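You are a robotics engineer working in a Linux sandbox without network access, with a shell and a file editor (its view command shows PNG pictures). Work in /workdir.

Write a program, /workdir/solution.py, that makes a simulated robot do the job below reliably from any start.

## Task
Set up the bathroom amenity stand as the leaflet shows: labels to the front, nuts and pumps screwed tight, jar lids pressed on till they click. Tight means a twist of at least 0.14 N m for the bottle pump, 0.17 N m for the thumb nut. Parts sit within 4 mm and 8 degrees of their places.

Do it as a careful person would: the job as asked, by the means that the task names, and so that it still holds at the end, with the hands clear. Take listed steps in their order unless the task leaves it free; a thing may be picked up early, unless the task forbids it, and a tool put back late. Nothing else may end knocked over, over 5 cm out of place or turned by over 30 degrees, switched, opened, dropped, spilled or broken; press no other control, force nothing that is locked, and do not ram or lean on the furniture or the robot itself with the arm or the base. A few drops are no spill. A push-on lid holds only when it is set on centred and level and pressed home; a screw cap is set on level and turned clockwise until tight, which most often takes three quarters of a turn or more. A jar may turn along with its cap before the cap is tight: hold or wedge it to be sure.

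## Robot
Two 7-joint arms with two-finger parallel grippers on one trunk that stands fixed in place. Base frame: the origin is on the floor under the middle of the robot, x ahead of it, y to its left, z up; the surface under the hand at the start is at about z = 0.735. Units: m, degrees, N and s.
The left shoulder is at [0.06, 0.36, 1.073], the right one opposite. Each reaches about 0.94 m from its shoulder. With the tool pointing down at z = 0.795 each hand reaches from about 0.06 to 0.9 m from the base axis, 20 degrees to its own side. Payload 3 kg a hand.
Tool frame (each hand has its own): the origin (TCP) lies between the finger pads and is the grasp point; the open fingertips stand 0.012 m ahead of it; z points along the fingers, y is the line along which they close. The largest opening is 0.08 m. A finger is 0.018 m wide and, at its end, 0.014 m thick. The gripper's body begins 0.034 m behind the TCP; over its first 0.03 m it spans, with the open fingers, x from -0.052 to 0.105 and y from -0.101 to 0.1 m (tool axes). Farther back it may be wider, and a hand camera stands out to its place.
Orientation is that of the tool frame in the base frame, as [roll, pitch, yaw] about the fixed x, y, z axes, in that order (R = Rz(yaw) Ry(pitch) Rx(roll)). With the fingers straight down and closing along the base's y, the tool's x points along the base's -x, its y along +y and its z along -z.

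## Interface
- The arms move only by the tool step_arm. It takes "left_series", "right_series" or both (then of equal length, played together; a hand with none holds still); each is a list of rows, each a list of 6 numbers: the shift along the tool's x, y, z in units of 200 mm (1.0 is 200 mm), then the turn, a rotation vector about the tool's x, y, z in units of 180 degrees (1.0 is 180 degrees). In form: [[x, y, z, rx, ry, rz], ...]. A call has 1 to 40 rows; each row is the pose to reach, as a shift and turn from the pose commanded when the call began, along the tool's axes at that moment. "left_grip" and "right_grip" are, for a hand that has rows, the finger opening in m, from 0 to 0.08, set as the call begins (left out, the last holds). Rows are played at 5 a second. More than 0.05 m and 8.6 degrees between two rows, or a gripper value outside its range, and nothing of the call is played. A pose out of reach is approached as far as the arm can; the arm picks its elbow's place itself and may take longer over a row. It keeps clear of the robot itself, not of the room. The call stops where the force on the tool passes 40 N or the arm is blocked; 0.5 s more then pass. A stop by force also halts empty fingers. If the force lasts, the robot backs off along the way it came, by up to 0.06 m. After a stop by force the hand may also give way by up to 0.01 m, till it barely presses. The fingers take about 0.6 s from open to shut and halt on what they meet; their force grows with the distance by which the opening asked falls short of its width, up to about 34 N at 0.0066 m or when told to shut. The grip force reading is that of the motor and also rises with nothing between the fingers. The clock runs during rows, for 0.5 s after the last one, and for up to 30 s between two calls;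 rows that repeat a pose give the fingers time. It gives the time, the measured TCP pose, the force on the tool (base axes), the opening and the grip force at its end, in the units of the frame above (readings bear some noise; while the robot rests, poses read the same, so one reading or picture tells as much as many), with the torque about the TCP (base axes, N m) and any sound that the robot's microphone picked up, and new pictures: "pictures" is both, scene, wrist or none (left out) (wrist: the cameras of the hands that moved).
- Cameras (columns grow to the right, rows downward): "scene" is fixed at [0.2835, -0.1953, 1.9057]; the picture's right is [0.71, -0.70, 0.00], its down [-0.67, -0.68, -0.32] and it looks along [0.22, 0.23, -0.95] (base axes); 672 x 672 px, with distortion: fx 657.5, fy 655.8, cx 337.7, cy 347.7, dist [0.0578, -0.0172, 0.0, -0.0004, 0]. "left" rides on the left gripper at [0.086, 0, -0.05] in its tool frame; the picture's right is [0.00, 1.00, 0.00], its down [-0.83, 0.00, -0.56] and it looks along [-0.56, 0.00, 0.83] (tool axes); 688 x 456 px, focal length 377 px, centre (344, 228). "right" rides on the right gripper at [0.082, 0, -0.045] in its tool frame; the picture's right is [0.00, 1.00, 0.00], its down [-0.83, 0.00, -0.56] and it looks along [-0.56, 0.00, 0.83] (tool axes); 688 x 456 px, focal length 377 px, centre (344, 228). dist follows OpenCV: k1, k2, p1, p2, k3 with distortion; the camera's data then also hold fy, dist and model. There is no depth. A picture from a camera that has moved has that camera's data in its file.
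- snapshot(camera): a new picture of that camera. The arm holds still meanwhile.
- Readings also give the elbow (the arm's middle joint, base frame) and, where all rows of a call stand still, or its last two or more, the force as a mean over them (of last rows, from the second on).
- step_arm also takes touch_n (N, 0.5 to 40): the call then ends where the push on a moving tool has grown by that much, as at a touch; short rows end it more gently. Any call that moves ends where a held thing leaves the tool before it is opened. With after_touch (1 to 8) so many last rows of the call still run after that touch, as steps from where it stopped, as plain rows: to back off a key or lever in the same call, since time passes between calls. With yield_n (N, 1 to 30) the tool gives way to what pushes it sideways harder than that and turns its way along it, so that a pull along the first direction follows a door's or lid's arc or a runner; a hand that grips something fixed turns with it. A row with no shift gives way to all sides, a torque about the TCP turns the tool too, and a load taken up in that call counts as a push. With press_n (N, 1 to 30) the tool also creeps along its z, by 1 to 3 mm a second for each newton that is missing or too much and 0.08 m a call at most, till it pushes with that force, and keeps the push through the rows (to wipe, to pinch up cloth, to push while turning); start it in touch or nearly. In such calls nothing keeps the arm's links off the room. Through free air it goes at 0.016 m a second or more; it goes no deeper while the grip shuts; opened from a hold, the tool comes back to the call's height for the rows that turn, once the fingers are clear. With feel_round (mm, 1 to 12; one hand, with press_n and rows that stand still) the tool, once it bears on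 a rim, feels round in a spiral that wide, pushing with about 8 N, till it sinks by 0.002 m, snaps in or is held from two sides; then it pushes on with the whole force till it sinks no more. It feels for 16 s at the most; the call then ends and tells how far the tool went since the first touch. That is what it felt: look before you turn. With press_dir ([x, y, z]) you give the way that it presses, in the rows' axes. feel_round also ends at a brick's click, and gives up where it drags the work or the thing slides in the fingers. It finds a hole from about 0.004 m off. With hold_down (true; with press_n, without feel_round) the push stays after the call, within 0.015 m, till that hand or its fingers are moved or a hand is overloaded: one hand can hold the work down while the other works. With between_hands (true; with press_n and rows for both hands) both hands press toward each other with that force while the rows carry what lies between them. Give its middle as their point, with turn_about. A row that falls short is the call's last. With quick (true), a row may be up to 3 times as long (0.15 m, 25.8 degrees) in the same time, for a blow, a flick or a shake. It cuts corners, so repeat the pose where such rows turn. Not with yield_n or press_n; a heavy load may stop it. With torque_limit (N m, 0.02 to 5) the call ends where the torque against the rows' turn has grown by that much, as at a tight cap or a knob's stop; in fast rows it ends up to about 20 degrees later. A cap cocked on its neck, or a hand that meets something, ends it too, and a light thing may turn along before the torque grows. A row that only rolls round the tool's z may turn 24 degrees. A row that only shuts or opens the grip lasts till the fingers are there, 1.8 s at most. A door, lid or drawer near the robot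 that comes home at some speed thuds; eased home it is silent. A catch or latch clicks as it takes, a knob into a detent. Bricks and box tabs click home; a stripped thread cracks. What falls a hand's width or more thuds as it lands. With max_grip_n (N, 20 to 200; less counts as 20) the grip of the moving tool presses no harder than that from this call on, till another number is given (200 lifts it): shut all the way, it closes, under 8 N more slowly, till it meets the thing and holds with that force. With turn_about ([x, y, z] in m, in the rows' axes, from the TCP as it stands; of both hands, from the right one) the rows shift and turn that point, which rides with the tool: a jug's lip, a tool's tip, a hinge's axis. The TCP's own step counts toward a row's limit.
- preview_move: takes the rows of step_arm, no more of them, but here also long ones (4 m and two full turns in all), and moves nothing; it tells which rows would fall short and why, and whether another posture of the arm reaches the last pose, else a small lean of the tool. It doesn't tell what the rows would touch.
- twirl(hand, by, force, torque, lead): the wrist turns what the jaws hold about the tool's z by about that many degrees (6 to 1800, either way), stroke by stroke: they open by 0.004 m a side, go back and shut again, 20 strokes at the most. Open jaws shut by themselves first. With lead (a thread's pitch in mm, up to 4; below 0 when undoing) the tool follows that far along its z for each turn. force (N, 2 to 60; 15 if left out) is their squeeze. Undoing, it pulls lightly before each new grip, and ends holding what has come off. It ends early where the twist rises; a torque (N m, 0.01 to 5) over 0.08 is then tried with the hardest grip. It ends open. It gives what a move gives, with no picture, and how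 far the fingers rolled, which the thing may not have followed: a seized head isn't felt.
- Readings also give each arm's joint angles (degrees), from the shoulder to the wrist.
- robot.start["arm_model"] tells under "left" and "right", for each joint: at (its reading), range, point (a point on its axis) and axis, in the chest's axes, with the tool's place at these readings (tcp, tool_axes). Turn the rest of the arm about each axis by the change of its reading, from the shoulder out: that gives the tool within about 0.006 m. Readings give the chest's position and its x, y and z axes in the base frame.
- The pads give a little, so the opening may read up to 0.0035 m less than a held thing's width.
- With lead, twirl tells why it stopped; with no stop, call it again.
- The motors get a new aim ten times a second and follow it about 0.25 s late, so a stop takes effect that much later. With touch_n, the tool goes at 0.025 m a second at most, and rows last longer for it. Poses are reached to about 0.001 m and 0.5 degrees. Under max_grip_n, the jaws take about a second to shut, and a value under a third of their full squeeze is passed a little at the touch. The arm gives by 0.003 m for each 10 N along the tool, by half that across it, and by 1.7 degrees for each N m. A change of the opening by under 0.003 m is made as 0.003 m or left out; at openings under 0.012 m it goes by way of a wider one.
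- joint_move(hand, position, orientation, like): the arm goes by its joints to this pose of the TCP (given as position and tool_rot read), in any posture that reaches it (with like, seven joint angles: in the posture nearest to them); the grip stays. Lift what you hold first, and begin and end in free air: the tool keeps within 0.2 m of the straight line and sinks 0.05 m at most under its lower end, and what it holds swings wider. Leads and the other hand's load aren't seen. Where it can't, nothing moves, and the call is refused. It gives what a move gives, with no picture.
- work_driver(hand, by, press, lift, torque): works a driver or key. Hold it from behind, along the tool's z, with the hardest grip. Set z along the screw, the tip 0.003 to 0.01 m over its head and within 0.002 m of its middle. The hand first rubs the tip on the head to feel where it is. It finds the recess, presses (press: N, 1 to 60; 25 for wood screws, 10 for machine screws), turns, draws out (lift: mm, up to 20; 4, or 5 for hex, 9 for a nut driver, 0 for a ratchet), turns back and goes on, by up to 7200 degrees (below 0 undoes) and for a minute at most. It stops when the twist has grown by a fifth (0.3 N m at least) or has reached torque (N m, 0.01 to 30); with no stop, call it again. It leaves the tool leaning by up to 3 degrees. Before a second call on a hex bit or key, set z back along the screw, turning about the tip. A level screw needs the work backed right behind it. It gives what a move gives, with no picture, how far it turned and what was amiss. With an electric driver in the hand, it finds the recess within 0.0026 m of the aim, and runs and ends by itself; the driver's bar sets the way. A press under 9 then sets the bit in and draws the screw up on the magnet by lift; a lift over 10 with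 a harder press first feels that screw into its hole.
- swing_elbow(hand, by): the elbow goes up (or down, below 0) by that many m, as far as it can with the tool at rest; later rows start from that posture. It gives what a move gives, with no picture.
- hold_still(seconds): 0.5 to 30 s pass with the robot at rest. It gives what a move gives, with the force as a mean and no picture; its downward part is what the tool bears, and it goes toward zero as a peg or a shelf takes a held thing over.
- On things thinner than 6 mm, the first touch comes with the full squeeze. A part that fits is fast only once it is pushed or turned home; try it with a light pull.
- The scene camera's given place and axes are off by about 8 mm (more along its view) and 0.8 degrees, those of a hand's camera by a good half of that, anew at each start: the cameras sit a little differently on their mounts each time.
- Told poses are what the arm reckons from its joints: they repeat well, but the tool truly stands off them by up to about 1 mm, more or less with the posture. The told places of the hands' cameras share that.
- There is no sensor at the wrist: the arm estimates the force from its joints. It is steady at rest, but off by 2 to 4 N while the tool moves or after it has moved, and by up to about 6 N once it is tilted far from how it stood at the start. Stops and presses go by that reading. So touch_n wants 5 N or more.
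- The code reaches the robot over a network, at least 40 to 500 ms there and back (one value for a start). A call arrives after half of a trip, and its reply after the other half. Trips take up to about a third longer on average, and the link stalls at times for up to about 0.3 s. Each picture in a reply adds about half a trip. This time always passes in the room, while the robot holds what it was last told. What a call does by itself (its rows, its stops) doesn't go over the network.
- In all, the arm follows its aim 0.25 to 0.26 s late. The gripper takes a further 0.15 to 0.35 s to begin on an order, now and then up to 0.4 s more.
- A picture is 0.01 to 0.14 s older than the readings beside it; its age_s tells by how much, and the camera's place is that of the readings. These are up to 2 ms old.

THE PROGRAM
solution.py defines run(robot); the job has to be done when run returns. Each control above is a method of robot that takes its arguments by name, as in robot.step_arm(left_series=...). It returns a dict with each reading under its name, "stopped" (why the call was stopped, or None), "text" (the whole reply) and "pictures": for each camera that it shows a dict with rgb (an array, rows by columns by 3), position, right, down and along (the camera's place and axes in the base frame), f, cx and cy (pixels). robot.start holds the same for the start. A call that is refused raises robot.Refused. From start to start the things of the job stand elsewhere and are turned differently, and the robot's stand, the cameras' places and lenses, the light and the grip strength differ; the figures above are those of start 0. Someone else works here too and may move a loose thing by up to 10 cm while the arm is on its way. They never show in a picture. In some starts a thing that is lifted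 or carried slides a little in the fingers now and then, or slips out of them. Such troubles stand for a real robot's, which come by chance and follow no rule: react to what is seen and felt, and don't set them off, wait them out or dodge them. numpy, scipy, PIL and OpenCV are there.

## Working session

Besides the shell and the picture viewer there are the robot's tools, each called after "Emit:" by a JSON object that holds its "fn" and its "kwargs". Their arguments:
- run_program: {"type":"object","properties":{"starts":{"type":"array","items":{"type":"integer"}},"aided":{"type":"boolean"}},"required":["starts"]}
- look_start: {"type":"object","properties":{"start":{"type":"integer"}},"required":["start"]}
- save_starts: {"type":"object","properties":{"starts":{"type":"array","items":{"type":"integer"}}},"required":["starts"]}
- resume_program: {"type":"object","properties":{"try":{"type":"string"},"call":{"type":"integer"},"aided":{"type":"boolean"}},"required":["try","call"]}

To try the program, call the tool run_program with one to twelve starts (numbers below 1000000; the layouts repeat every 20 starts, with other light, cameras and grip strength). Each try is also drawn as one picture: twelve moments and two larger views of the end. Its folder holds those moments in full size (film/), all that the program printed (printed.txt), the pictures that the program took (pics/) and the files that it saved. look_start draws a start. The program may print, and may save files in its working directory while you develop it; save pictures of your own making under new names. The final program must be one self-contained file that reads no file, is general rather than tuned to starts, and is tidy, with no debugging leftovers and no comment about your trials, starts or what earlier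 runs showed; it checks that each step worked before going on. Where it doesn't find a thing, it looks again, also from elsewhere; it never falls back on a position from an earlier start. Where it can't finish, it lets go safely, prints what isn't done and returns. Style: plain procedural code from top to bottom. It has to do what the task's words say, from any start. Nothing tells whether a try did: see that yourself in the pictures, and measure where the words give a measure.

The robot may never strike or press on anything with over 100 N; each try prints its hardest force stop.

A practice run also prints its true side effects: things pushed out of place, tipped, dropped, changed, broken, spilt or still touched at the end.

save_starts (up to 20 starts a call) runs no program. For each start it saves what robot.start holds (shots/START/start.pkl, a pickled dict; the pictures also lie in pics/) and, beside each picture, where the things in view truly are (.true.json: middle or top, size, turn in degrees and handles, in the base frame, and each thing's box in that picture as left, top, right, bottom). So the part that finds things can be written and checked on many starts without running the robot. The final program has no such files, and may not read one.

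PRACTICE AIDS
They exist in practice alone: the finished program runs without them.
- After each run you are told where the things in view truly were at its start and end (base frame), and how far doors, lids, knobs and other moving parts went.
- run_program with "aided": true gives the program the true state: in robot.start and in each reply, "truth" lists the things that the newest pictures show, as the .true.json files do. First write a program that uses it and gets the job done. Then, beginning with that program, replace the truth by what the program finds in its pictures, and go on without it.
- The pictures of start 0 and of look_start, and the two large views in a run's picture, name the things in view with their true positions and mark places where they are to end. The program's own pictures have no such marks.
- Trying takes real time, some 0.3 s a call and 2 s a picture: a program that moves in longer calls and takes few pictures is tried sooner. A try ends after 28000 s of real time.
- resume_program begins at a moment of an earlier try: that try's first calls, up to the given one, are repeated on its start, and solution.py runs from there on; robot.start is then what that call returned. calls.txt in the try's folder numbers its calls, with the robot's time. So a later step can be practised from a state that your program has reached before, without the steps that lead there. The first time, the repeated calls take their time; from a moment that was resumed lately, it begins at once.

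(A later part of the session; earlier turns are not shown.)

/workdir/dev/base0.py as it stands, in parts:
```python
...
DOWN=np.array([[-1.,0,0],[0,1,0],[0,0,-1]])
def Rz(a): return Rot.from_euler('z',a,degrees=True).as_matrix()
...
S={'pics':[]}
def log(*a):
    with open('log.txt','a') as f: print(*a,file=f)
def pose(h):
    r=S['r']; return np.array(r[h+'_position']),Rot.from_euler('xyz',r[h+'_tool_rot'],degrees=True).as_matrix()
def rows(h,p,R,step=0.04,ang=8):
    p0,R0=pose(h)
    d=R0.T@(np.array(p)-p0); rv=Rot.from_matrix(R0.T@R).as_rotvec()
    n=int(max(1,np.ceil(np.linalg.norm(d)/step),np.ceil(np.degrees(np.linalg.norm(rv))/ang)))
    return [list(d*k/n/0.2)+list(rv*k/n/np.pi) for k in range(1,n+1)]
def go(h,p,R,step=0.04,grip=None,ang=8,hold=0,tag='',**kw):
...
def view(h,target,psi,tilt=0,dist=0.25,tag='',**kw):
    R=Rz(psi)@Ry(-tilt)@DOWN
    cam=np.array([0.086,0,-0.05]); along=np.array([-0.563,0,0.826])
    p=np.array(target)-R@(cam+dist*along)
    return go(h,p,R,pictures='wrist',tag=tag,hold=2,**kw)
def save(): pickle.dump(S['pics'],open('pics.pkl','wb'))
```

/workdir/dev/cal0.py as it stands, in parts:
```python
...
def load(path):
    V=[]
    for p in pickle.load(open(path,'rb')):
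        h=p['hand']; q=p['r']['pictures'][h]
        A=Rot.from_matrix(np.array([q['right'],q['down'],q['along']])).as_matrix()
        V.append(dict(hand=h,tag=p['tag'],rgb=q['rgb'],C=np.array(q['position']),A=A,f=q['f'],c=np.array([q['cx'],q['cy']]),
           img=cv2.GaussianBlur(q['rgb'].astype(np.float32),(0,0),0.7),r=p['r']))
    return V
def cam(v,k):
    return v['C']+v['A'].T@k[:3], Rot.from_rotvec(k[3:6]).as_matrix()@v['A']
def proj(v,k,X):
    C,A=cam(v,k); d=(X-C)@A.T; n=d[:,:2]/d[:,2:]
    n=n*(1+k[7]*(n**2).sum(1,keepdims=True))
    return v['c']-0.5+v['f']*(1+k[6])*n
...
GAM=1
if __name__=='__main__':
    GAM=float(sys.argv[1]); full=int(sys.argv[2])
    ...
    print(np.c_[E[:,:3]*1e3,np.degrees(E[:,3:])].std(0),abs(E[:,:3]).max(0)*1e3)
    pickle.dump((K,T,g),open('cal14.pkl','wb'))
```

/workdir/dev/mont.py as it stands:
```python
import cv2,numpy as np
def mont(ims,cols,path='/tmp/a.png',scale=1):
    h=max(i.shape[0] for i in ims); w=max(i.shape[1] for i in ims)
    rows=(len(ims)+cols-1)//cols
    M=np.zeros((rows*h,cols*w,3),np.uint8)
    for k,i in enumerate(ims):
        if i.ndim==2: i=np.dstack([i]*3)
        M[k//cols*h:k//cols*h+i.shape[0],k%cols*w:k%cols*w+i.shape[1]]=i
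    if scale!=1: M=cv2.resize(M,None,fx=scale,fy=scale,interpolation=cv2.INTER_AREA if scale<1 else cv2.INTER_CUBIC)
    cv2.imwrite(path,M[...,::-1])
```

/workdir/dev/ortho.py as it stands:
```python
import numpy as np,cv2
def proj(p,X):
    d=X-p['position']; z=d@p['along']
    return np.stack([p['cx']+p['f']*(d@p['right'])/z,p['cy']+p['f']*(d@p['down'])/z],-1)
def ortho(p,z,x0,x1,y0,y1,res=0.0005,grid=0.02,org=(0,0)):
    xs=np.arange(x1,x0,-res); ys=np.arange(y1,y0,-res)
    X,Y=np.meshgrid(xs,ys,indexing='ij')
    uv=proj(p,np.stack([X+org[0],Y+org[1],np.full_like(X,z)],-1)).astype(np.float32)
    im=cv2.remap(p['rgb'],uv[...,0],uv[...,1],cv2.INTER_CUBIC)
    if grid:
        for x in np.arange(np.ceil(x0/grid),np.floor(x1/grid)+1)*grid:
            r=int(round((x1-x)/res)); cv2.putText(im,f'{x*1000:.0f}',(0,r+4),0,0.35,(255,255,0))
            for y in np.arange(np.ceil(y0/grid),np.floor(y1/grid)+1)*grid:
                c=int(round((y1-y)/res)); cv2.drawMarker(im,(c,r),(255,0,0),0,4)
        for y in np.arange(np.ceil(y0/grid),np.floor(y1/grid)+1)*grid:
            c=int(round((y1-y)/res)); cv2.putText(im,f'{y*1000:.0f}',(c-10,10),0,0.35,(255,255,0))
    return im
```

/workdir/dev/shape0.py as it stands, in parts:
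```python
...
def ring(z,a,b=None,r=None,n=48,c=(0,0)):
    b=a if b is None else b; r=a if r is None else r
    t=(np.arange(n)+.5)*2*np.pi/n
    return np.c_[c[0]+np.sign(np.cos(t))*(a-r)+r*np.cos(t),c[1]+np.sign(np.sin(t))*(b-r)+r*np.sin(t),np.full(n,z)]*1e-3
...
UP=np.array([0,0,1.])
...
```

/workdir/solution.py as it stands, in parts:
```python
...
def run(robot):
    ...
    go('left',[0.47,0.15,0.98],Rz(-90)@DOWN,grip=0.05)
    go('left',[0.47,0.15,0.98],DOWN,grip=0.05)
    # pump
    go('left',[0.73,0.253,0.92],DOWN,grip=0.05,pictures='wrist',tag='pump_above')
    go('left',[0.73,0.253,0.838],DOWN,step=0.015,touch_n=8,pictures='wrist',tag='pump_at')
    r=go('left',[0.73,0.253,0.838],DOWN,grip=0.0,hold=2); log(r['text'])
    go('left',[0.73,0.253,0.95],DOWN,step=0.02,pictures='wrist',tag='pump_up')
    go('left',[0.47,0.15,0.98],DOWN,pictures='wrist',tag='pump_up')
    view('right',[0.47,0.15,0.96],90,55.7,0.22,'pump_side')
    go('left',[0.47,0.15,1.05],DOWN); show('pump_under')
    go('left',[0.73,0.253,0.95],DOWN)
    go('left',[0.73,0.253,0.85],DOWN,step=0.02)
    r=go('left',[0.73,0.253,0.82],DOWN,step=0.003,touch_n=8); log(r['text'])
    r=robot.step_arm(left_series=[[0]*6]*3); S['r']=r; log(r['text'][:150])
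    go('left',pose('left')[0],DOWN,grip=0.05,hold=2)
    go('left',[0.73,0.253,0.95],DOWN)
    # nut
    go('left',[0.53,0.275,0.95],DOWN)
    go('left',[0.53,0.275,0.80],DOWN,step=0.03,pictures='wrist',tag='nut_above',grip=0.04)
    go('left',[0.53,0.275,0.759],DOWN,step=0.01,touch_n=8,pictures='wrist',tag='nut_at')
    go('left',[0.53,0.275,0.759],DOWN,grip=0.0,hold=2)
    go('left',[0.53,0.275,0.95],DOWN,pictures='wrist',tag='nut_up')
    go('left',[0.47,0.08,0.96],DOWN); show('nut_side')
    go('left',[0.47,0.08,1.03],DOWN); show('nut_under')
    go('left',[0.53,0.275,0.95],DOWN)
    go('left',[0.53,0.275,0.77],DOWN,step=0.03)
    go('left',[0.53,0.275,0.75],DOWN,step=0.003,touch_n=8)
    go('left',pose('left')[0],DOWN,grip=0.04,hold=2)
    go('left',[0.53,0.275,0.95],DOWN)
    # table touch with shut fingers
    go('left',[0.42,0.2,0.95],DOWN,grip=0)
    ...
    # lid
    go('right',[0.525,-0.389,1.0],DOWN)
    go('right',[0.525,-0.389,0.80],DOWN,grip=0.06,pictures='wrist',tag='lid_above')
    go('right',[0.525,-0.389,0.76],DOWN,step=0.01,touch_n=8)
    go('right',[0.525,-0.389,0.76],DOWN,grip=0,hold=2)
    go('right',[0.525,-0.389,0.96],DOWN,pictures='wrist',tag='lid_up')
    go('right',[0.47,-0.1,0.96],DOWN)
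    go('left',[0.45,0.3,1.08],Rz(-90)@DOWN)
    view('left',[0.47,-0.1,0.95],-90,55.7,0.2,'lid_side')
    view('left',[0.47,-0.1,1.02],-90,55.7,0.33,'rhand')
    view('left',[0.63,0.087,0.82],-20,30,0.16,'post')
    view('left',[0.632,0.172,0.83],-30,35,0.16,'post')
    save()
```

```bash
cd /workdir; grep -v '^right_\|^chest\|^left_[tjem]\|joints allow' runs/005_start14/log.txt | sed 's/\[[-0-9., ]*\] \([0-9.]*\)$/w\1/' | cut -c1-260 | sed -n '10,62p'; cd dev; cat > side.py <<'E'
from cal0 import *
K,TS,G=pickle.load(open('cal14.pkl','rb'))
def side(v,org,ax,w,z0,z1,res,grid=10,gain=1.5):
    us=np.arange(-w,w,res);zs=np.arange(z1,z0,-res);U,Z=np.meshgrid(us,zs)
    X=np.array(org)+U.reshape(-1,1)*1e-3*np.array(ax)+Z.reshape(-1,1)*1e-3*np.array([0,0,1])
    uv=proj(v,K[v['hand']],X).reshape(*U.shape,2).astype(np.float32)
    im=np.clip(cv2.remap(v['rgb'],uv[...,0],uv[...,1],cv2.INTER_CUBIC)*gain,0,255).astype(np.uint8)
    for z in np.arange(np.ceil(z0/grid)*grid,z1+1,grid):
        r=int(round((z1-z)/res));cv2.putText(im,f'{z:.0f}',(0,r+4),0,0.35,(255,0,0))
        for u in np.arange(-(w//grid)*grid,w,grid): cv2.drawMarker(im,(int(round((u+w)/res)),r),(255,0,0) if u else (0,255,0),0,3)
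    return im
if __name__=='__main__':
    V={v['tag']+str(i):v for i,v in enumerate(load('../runs/005_start14/pics.pkl'))};print(list(V))
    V={v['tag']:v for v in V.values()}
    L=lambda t:V[t]['r']['left_position']
    mont([side(V['hand_yz'],L('hand_yz'),[1,0,0],120,-20,200,0.5,20),side(V['hand_xz'],L('hand_xz'),[1,0,0],120,-20,200,0.5,20),side(V['hand_yz'],L('hand_yz'),[1,0,0],70,-20,60,0.3,10),
      side(V['pump_side'],L('pump_side'),[1,0,0],45,-95,35,0.28),side(V['nut_side'],L('nut_side'),[1,0,0],25,-25,25,0.11,5),side(V['lid_side'],V['lid_side']['r']['right_position'],[-1,0,0],30,-25,25,0.13,5)],3)
E
python3 side.py
```

```text
left pump_above t 24.0 err [ 0.8 -0.5  1.1] [ 0.  -0.  -0.2] None [-1.7, -0.9, 1.0] w0.0496
left pump_at t 28.1 err [ 0.  -0.8 -0.8] [ 0.1 -0.1 -0.1] None [-1.1, 0.8, 1.3] w0.0496
left  t 29.5 err [0.1 0.1 0.6] [ 0.1 -0.1 -0.2] None [-0.6, 0.5, 0.3] w0.0295
time_s: 29.5
left_position: [0.7301, 0.2531, 0.8386]
left_wrist_force: [-0.6, 0.5, 0.3]
left_gripper_width: 0.0295
left_gripper_force: 22.1
left pump_up t 31.4 err [-0.3  0.6 -0.6] [-0.   0.1  0.2] None [-0.2, -0.2, 0.2] w0.0295
left pump_up t 33.8 err [0.2 0.  0.1] [-0.   0.1  0.1] None [0.0, 0.4, -0.6] w0.0295
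right pump_side t 35.8 err [-0.7  0.8  0.4] [-0.  0.  0.] None [-2.6, 0.2, -0.7] w0.08
left  t 37.0 err [-0.2 -0.5 -0.1] [-0.   0.1  0.2] None [-0.4, -0.2, 0.1] w0.0295
right pump_under t 38.0 err [-0.3  0.   0.1] [0. 0. 0.] None [-1.8, 0.7, -0.9] w0.08
left  t 40.4 err [ 0.9 -0.3  0.7] [-0.2 -0.1 -0.2] None [-1.4, -0.4, 0.3] w0.0295
left  t 42.6 err [-0.7 -0.3 -0.1] [ 0.1  0.2 -0. ] None [-0.1, 0.5, 0.3] w0.0295
left  t 44.6 err [ 0.   0.2 17.6] [ 0.1  0.1 -0. ] stopped in row 7 (left hand): the force on the tool changed by as much as was asked; the commanded pose now lies on the row's line, as far along as the tool got [0.0, 0.3, 1.7] w0.0295
time_s: 44.6
left_position: [0.73, 0.2532, 0.8376]
left_wrist_force: [0.0, 0.3, 1.7]
left_gripper_width: 0.0295
left_gripper_force: 22.1
stopped in row 7 (left hand): the force on the tool changed by as much as was asked; the commanded pose now lies on the row's line, as far along as the tool got
time_s: 45.9
left_position: [0.73, 0.2531, 0.8376]
left_wrist_force: [-0.3, 0.3, 1.6]
left  t 47.2 err [ 0.   0.  -0.1] [ 0.1  0.1 -0. ] None [-0.3, 0.0, 1.5] w0.0505
left  t 48.5 err [-0.7  0.3 -0.8] [0.1 0.  0. ] None [1.0, 1.0, -1.6] w0.0505
left  t 50.4 err [-0.6 -0.3 -0.9] [-0.2 -0.2 -0. ] None [0.2, -0.6, -0.1] w0.0505
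left nut_above t 52.1 err [ 0.  -0.4  0.4] [-0.2 -0.1 -0. ] None [-1.4, -0.4, 1.1] w0.0405
left nut_at t 54.5 err [0.9 0.6 0.1] [ 0.2  0.1 -0. ] None [-0.9, -0.3, 1.0] w0.0405
left  t 55.9 err [-0.2  0.3  0.2] [ 0.2  0.1 -0. ] None [-0.6, 0.1, 0.7] w0.0234
left nut_up t 57.6 err [-0.8  0.5 -0.4] [-0.2 -0.1 -0. ] None [0.1, -1.0, -0.6] w0.0234
left  t 59.6 err [ 4.   9.9 -4.1] [-4.43  1.4   2.66] None [6.9, 29.2, -10.0] w0.0234
right nut_side t 60.7 err [ 0.1 -0.3  0. ] [ 0.4  -0.05 -0.19] None [-9.2, -27.1, 7.6] w0.08
left  t 61.8 err [  1.4  10.8 -69.1] [-3.16  2.32  2.96] stopped in row 2 (left hand): the force on the tool passed its limit at 42 N (the readings are from after the stop) (hand on the other arm); the commanded pose is now the measured one [-0.3, -0.1, -1.2] 
right nut_under t 62.8 err [ 0.4 -0.5  0.2] [-0.5   0.2   0.04] None [-1.9, -0.8, -1.7] w0.08
left  t 64.6 err [0.  0.5 0.3] [-0.  -0.   0.2] None [-0.5, -1.4, -0.3] w0.0234
left  t 66.7 err [ 0.7 -0.4 -0.5] [ 0.  -0.  -0.1] None [-0.9, -0.6, -0.1] w0.0234
left  t 68.7 err [ 0.3 -0.6  9.2] [ 0.  -0.  -0.1] stopped in row 6 (left hand): the force on the tool changed by as much as was asked; the commanded pose now lies on the row's line, as far along as the tool got [-0.2, -0.3, -0.4] w0.0234
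left  t 69.9 err [0. 0. 0.] [ 0.  -0.  -0.1] None [0.0, -0.5, -0.4] w0.0405
left  t 71.6 err [-0.4  0.8 -0.1] [-0.  -0.1 -0.1] None [-1.1, 0.9, -0.4] w0.0405
left  t 73.1 err [-0.2 -0.9  0.2] [-0.  -0.2  0. ] None [-0.6, 0.5, -0.2] w0.0
left  t 74.8 err [-0.2 -0.2 -0.4] [ 0.   0.1 -0.1] None [-2.1, 0.3, 1.0] w0.0
left  t 76.9 err [ 0.1 -0.2 17.5] [0.  0.  0.3] stopped in row 8 (left hand): the force on the tool passed its limit at 40 N (the readings are from after the stop); the commanded pose is now the measured one [-0.5, 0.1, 2.5] w0.0101
 position: [0.0002, 0.0, 1.0731]
stops so far: 2, the hardest at 42 N
stopped in row 8 (left hand): the force on the tool passed its limit at 40 N (the readings are from after the stop); the commanded pose is now the measured one
time_s: 78.2
left_position: [0.4201, 0.1998, 0.7472]
left_wrist_force: [-0.7, 0.0, 2.4]
time_s: 79.5
left_position: [0.4201, 0.1998, 0.7472]
left_wrist_force: [-0.7, 0.1, 2.7]
['hand_xz0', 'hand_yz1', 'hand_xz22', 'pump_above3', 'pump_at4', 'pump_up5', 'pump_up6', 'pump_side7', 'pump_under8', 'nut_above9', 'nut_at10', 'nut_up11', 'nut_side12', 'nut_under13', 'lid_above14', 'lid_up15', 'lid_side16', 'rhand17', 'post18', 'post19']
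```

View /tmp/a.png

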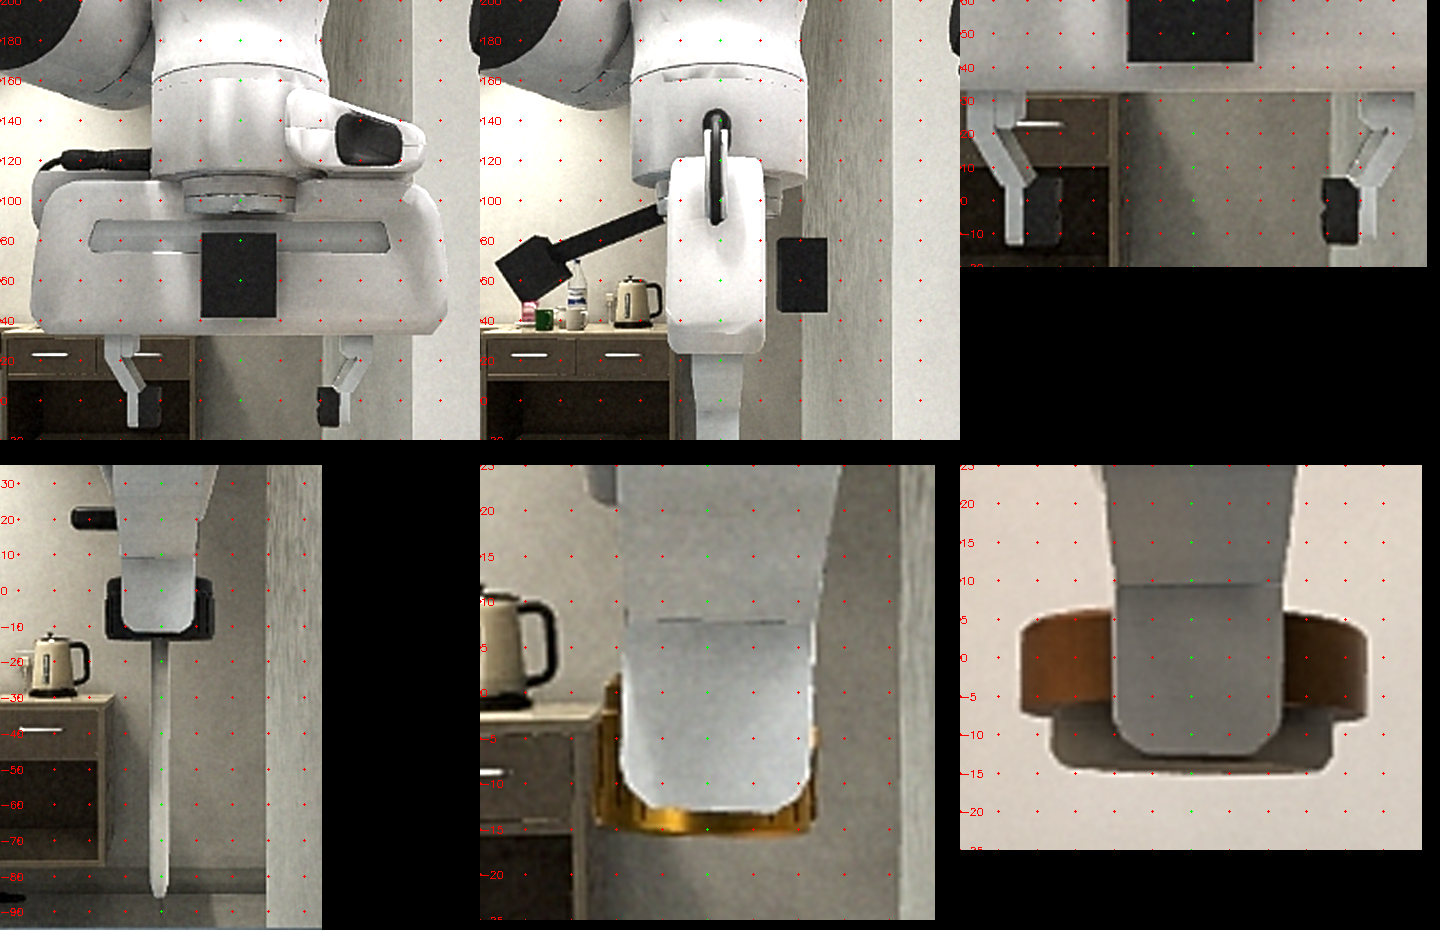

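```bash
cd /workdir/dev; python3 -c "
from side import *
W=load('../runs/005_start14/pics.pkl')
g=lambda i:cv2.resize(W[i]['rgb'][::-1,::-1][0:300,130:558],None,fx=1.05,fy=1.05)
import numpy as np
def ax(v,o):
    d=np.array(o)-v['C'];d[2]=0;d/=np.linalg.norm(d);return [d[1],-d[0],0]
o=[0.6304,0.087,0.7525];o2=[0.632,0.172,0.7445]
mont([g(i) for i in (3,5,6,9,11,15)]+[np.hstack([side(W[18],o,ax(W[18],o),20,50,115,0.2,5),side(W[19],o,ax(W[19],o),20,50,115,0.2,5)]),side(W[19],o2,ax(W[19],o2),40,50,115,0.2,5),W[8]['rgb'][::-1,::-1][0:325,130:558]],3)
"
```

```text
(no output)
```

View /tmp/a.png

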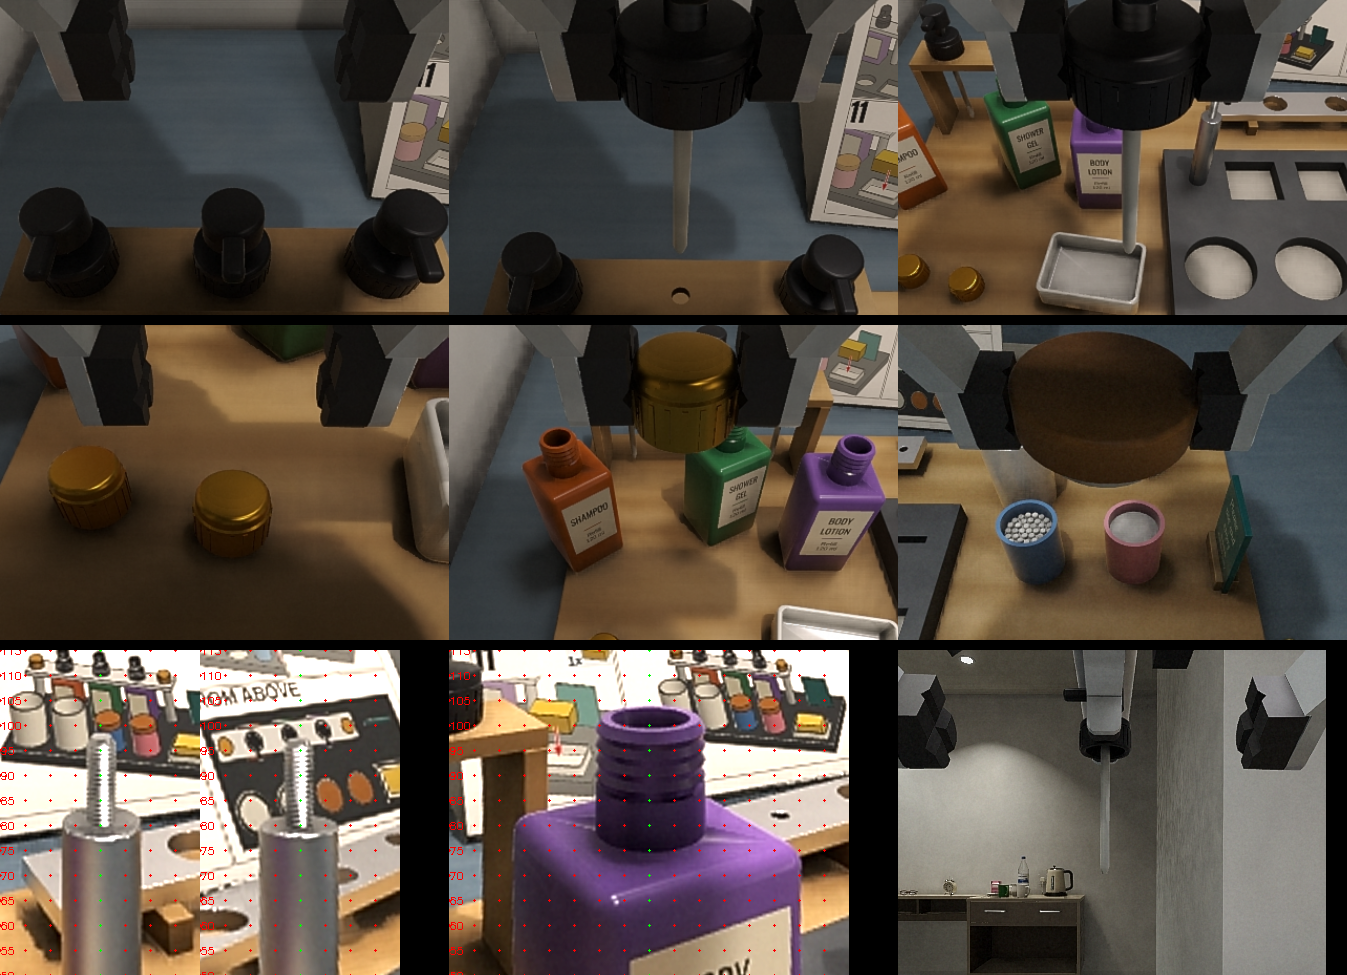

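```bash
cd /workdir/dev
cat > /tmp/t.py <<'E'
import sys; sys.path.insert(0,'/workdir/dev')
import json,pickle,numpy as np,cv2
from mont import mont
ims=[]
for s in (0,1,2,3,8,11,13,15,16,17,18,5):
    st=pickle.load(open(f'/workdir/shots/{s}/start.pkl','rb'));p=st['pictures']['scene']
    bar=[t for t in json.load(open(f'/workdir/shots/{s}/pics/000_scene.true.json'))['things'] if t['name']=='locking bar'][0]['centre']
    o=np.array([bar[0]-.155,bar[1]]);res=0.0037
    xs=np.arange(.65,-.45,-res);ys=np.arange(.85,-.85,-res);X,Y=np.meshgrid(xs,ys,indexing='ij')
    d=np.stack([X+o[0],Y+o[1],0*X+.735],-1)-p['position'];z=d@p['along'];a=d@p['right']/z;b=d@p['down']/z;r2=a*a+b*b;k=1+p['dist'][0]*r2+p['dist'][1]*r2*r2
    im=cv2.remap(p['rgb'],np.where((z>0)&(r2<1),p['cx']+p['f']*a*k,-9).astype('f'),(p['cy']+p['fy']*b*k).astype('f'),1)
    for x in np.arange(-.4,.65,.1):
        for y in np.arange(-.8,.85,.1): cv2.circle(im,(int((.85-y)/res),int((.65-x)/res)),2 if abs(x)+abs(y)<.01 else 1,(255,0,0),-1)
    cv2.putText(im,str(s),(5,20),0,.7,(255,255,0),2);ims.append(im)
mont(ims,3)
E
python3 /tmp/t.py
```

```text
(no output)
```

View /tmp/a.png

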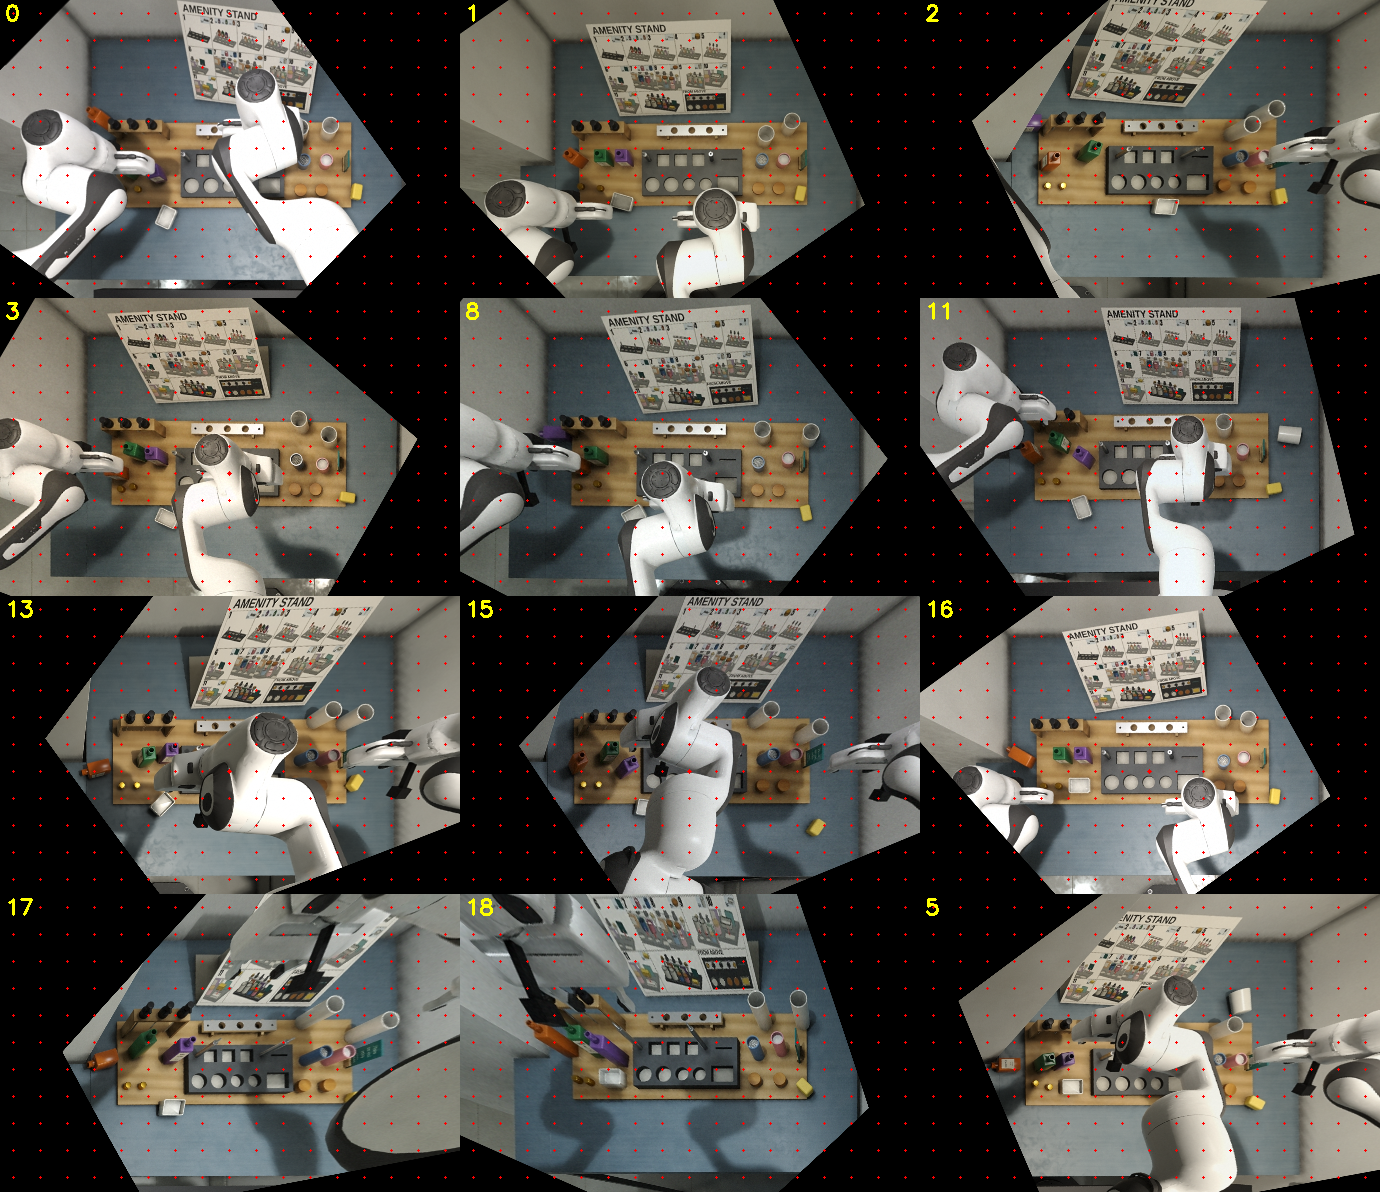

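```bash
cd /workdir/dev; cat > /tmp/t.py <<'E'
import sys; sys.path.insert(0,'/workdir/dev')
from cal0 import *
K,TS,G=pickle.load(open('cal14.pkl','rb'))
V=load('../runs/003_start14/pics.pkl');W=load('../runs/005_start14/pics.pkl')
o=np.array([.5855,-.07,0])
def bp(v,u,w,z=None,x=None,y=None):
    C,A=cam(v,K[v['hand']]);d=A.T@np.array([(687-u-343.5)/v['f'],(455-w-227.5)/v['f'],1])
    t=(z-C[2])/d[2] if z is not None else (x+o[0]-C[0])/d[0] if x is not None else (y+o[1]-C[1])/d[1]
    return np.round((C+t*d-o)*1000,1)
print('wall corner',bp(V[30],370,1143-912,.735),bp(V[30],500,965-912,.735),bp(V[30],283,1105-912,.735),bp(V[19],275,996-912,.735))
print('wall edge up',bp(V[30],392,0,y=.527))
print('board',bp(V[30],390,1319-912,.744),bp(V[31],963-688,1100-912,.744),bp(V[56],1292-688,793-456,.744),bp(V[51],885-688,157,.744),bp(V[51],1258-688,338,.744),bp(V[10],88,750-456,.744))
print('table',bp(V[31],728-688,1042-912,.735),bp(V[31],960-688,1365-912,.735),bp(V[31],687,1212-912,.735))
print('right wall',bp(V[51],900-688,20,.735),bp(V[51],687,185,.735))
print('back wall',bp(V[29],897-688,612-456,.735))
print('rack top',bp(V[10],55,682-456,.825),bp(V[10],114,722-456,.825),bp(V[10],326,520-456,.825),bp(V[29],884-688,689-456,.825),bp(V[29],1180-688,690-456,.825),bp(V[29],1163-688,658-456,.825))
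print('holder',bp(V[50],285+88/4,170+397/4,y=-.4115),bp(V[50],285+350/4,170+280/4,y=-.4115))
for i in (1,33): print('slot',[bp(V[i],*q,.7623) for q in ((488,209),(562,210),(562,219),(488,218))] if i==1 else '')
import shape0
from shape0 import *
def slot(a=3.2,b=29): return [],[(ring(0,a,b,0.01,4),UP)]
def post(r=8,rs=2.7): return [st(ring(40,r),ring(71,r)),st(ring(71,rs),ring(88,rs))],[]
from ortho import ortho
def oo(v,z,x0,x1,y0,y1,res,grid):
    C,A=cam(v,K[v['hand']]);p=dict(position=C,right=A[0],down=A[1],along=A[2],f=v['f'],cx=343.5,cy=227.5,rgb=np.clip(v['rgb']*1.8,0,255).astype(np.uint8))
    return ortho(p,z,x0,x1,y0,y1,res,grid,org=(TS[v['hand']][0],TS[v['hand']][1]))
mont([oo(V[i],.7623,.025,.065,-.18,-.06,.00018,.01) for i in (1,6,33,38)]+[oo(V[i],.756,.115,.195,-.13,.11,.00036,.01) for i in (28,)]+[oo(V[i],.7623,.015,.075,-.06,.12,.00027,.01) for i in (33,)],2)
E
python3 /tmp/t.py
```

```text
wall corner [ 38.9 533.4 735. ] [481.6 515.6 735. ] [ 34.1 655.6 735. ] [ 36.3 525.2 735. ]
wall edge up [ 21.7 527.  999. ]
board [-120.6  428.3  744. ] [-120.4  429.6  744. ] [-119.5 -427.9  744. ] [ 186.3 -427.9  744. ] [-119.7 -427.8  744. ] [188.7 428.8 744. ]
table [ 33.3 658.8 735. ] [-384.9  525.1  735. ] [-384.6   49.6  735. ]
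right wall [ 337.5 -615.5  735. ] [-179.6 -614.2  735. ]
back wall [489.7 534.5 735. ]
rack top [163.1 414.1 825. ] [121.2 414.5 825. ] [122.4 233.4 825. ] [119.8 411.2 825. ] [121.9 233.2 825. ] [164.  231.1 825. ]
holder [   9.2 -411.5  761.2] [  59.2 -411.5  755.9]
slot [array([  48.6, -110.1,  762.3]), array([  48.6, -168. ,  762.3]), array([  41.4, -167.4,  762.3]), array([  41.5, -109.7,  762.3])]
slot 
```

View /tmp/a.png

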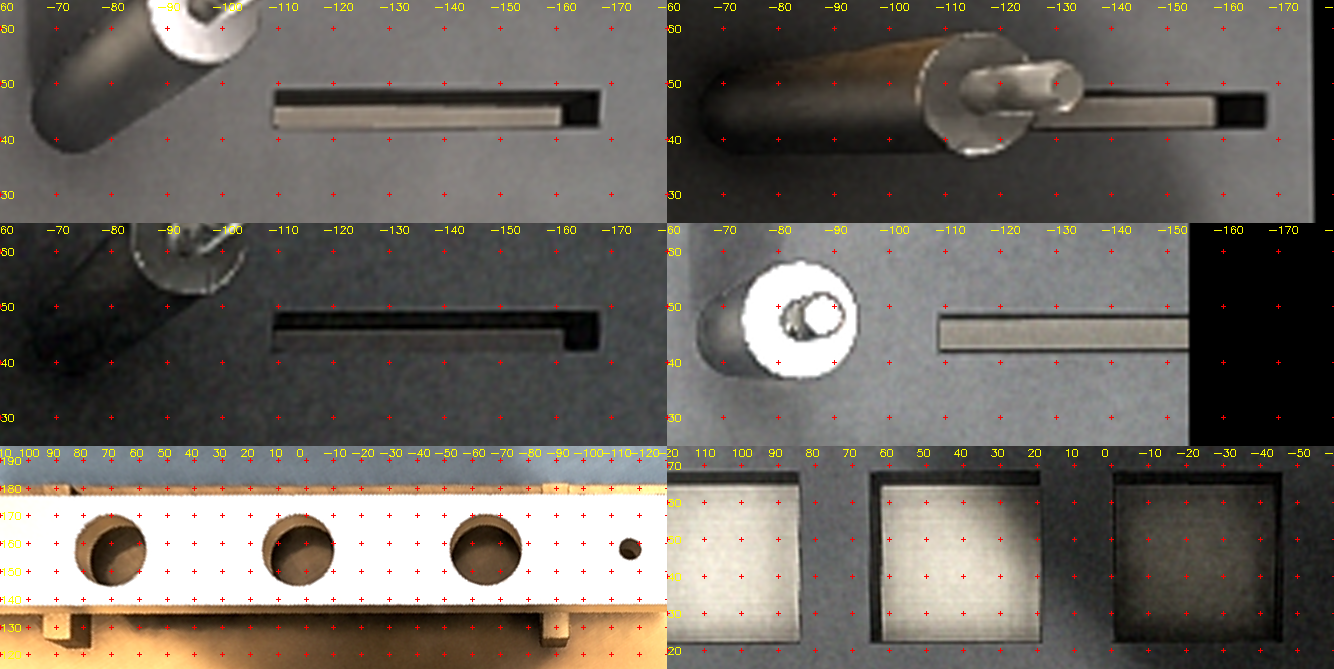

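```bash
cd /workdir
cat dev/base0.py - > solution.py <<'E'
def T(r,h):
    t=r['text'].split('\n'); log('   ',[l for l in t if not l.startswith(('left_','right_','chest','time'))], r[h+'_moment'])
def mv(h,p,R,grip=None,**k):
    go(h,p,R,grip=grip,hold=1); return go(h,p,R,hold=1,**k)
def pick(h,p,R,w,tag,up=0.97):
    p=np.array(p); go(h,[*pose(h)[0][:2],up],pose(h)[1]); go(h,[p[0],p[1],up],R,grip=w); mv(h,p+[0,0,0.04],R)
    go(h,p,R,step=0.008,hold=2); go(h,p,R,grip=0,hold=4,tag=tag); go(h,[p[0],p[1],up],R,step=0.025,hold=1,pictures='wrist',tag=tag+'_up')
def put(h,p,R,tag,pre=0.02,up=0.97,w=None):
    p=np.array(p); go(h,[p[0],p[1],up],R); mv(h,p+[0,0,pre],R,pictures='wrist',tag=tag+'_hover')
    r=go(h,p-[0,0,0.003],R,step=max(0.0012,(pre+.004)/38),touch_n=6,tag=tag+'_seat')
    if w: rel(h,w)
def rel(h,w):
    p,R=pose(h); go(h,p,R,grip=w,hold=3); go(h,p+[0,0,0.06],R,step=0.015,pictures='wrist',tag='after')
def run(robot):
    S['robot']=robot; S['r']=robot.start
    L=np.array([0.5854,-0.0702,0]); Rr=np.array([0.5858,-0.0691,0])
    go('right',[0.42,-0.5,1.05],DOWN)
    for (x,y,yaw),py in (((0.6363,0.3468,37),.107),((0.6608,0.2418,30),.042),((0.6319,0.1719,0),-.023)):
        pick('left',[x,y,0.7445+0.072],Rz(yaw)@DOWN,0.06,'bottle')
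        put('left',L+[0.045,py,0.7525+0.072],DOWN,'bottle',w=0.05)
    go('left',[0.45,0.4,1.05],DOWN)
    R=Rz(90)@DOWN
    pick('right',[0.7403,-0.0691-0.0325,0.7665],R,0.055,'bar')
    put('right',Rr+[0.045,0.042-0.0325,0.833+0.0105],R,'bar',pre=0.028,w=0.055)
    go('right',[0.42,-0.5,1.05],DOWN)
    for (x,y),py,tq in (((0.5412,0.3218),.157,0.25),((0.5299,0.275),-.073,0.35)):
        pick('left',[x,y,0.7445+0.0155],DOWN,0.04,'nut')
        put('left',L+[0.045,py,0.841+0.0155],DOWN,'nut',pre=0.015)
        for i in range(2):
            S['r']=r=robot.twirl(hand='left',by=1440,force=15,torque=tq,lead=1.0); T(r,'left'); log(pose('left')[0],r['left_tool_rot'],r['time_s'],r['left_gripper_width'])
            if r['stopped']: break
        rel('left',0.04)
    for y,py,yaw in ((0.3148,.107,0),(0.2528,.042,0),(0.1908,-.023,-40)):
        pick('left',[0.73,y,0.8395],DOWN,0.045,'pump')
        R=Rz(yaw)@DOWN
        go('left',[*(L[:2]+[0.045,py]),0.97],R); mv('left',L+[0.045,py,0.95],R,pictures='wrist',tag='pump_over')
        go('left',L+[0.045,py,0.875],R,step=0.004,touch_n=6)
        put('left',L+[0.045,py,0.842+0.0145],R,'pump',pre=0.017,up=0.875)
        if y>0.3:
            S['r']=r=robot.twirl(hand='left',by=1080,force=15,torque=0.2,lead=2.0); T(r,'left'); log(pose('left')[0],r['left_tool_rot'],r['time_s'],r['left_gripper_width'])
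        else:
            for i in range(4):
                for j in range(3):
                    S['r']=r=robot.step_arm(left_series=[[0,0,0,0,0,k*5/180] for k in range(1,13)],torque_limit=0.2,press_n=4); T(r,'left'); log(pose('left')[0],r['left_tool_rot'],r['time_s'],r['left_wrist_force'])
                    if r['stopped']: break
                if r['stopped']: break
                p,R1=pose('left'); go('left',p,R1,grip=0.04,hold=3); go('left',p,Rz(yaw-90)@DOWN); go('left',p,R,hold=1); go('left',p,R,grip=0,hold=4)
        rel('left',0.04)
        go('left',[*pose('left')[0][:2],0.97],Rz(-70)@DOWN);view('left',L+[0.045,0.04,0.86],0,0,0.25,'result')
    save()
E
```

```text
(no output)
```

Emit:
{"fn": "run_program", "kwargs": {"starts": [14]}}

```text
start 14: the program ran to its end; ended at 570 s after 172 calls; force stops 1, the hardest at 41 N; side effects: none; picture: runs/006_start14/film.png
truly, at the start (base frame, m): tooth mug middle [0.697, -0.307, 0.783], turned -87.0 degrees; tooth mug middle [0.746, -0.416, 0.783], turned 173.0 degrees; cotton bud jar middle [0.622, -0.325, 0.77], turned -90.0 degrees; cotton pad jar middle [0.622, -0.403, 0.77], turned -90.0 degrees; soap dish middle [0.538, 0.176, 0.756], turned 81.0 degrees; small sign middle [0.62, -0.475, 0.781], turned 0.0 degrees; shampoo bottle middle [0.636, 0.347, 0.795], turned -53.0 degrees; shower gel bottle middle [0.661, 0.242, 0.795], turned -60.0 degrees; body lotion bottle middle [0.632, 0.172, 0.795], turned -90.0 degrees; locking bar middle [0.74, -0.07, 0.76], turned -90.0 degrees; soap bar middle [0.517, -0.496, 0.757], turned -55.0 degrees; bottle pump middle [0.725, 0.315, 0.807], turned -90.0 degrees; bottle pump middle [0.725, 0.253, 0.807], turned -90.0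 degrees; bottle pump middle [0.725, 0.191, 0.807], turned -90.0 degrees; thumb nut middle [0.541, 0.322, 0.752], turned 110.0 degrees; thumb nut middle [0.53, 0.275, 0.752], turned -90.0 degrees
truly, at the end (base frame, m): tooth mug middle [0.697, -0.307, 0.783], turned -87.0 degrees; tooth mug middle [0.746, -0.416, 0.783], turned 173.0 degrees; cotton bud jar middle [0.622, -0.325, 0.77], turned -90.0 degrees; cotton pad jar middle [0.622, -0.403, 0.77], turned -90.0 degrees; soap dish middle [0.538, 0.176, 0.756], turned 81.0 degrees; small sign middle [0.62, -0.475, 0.781], turned 0.0 degrees; shampoo bottle middle [0.63, 0.038, 0.803], turned -88.0 degrees; shower gel bottle middle [0.63, -0.028, 0.803], turned -90.0 degrees; body lotion bottle middle [0.63, -0.093, 0.803], turned -89.0 degrees; locking bar middle [0.74, -0.07, 0.76], turned -90.0 degrees; soap bar middle [0.517, -0.496, 0.757], turned -55.0 degrees; bottle pump middle [0.625, 0.037, 0.824], turned -87.0 degrees; bottle pump middle [0.634, -0.03, 0.829], turned 64.0 degrees; bottle pump middle [0.632, -0.097, 0.832], turned 19.0 degrees; thumb nut middle [0.629, 0.088, 0.849], turned 112.0 degrees; thumb nut middle [0.614, 0.249, 0.752], turned -102.0 degrees
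```

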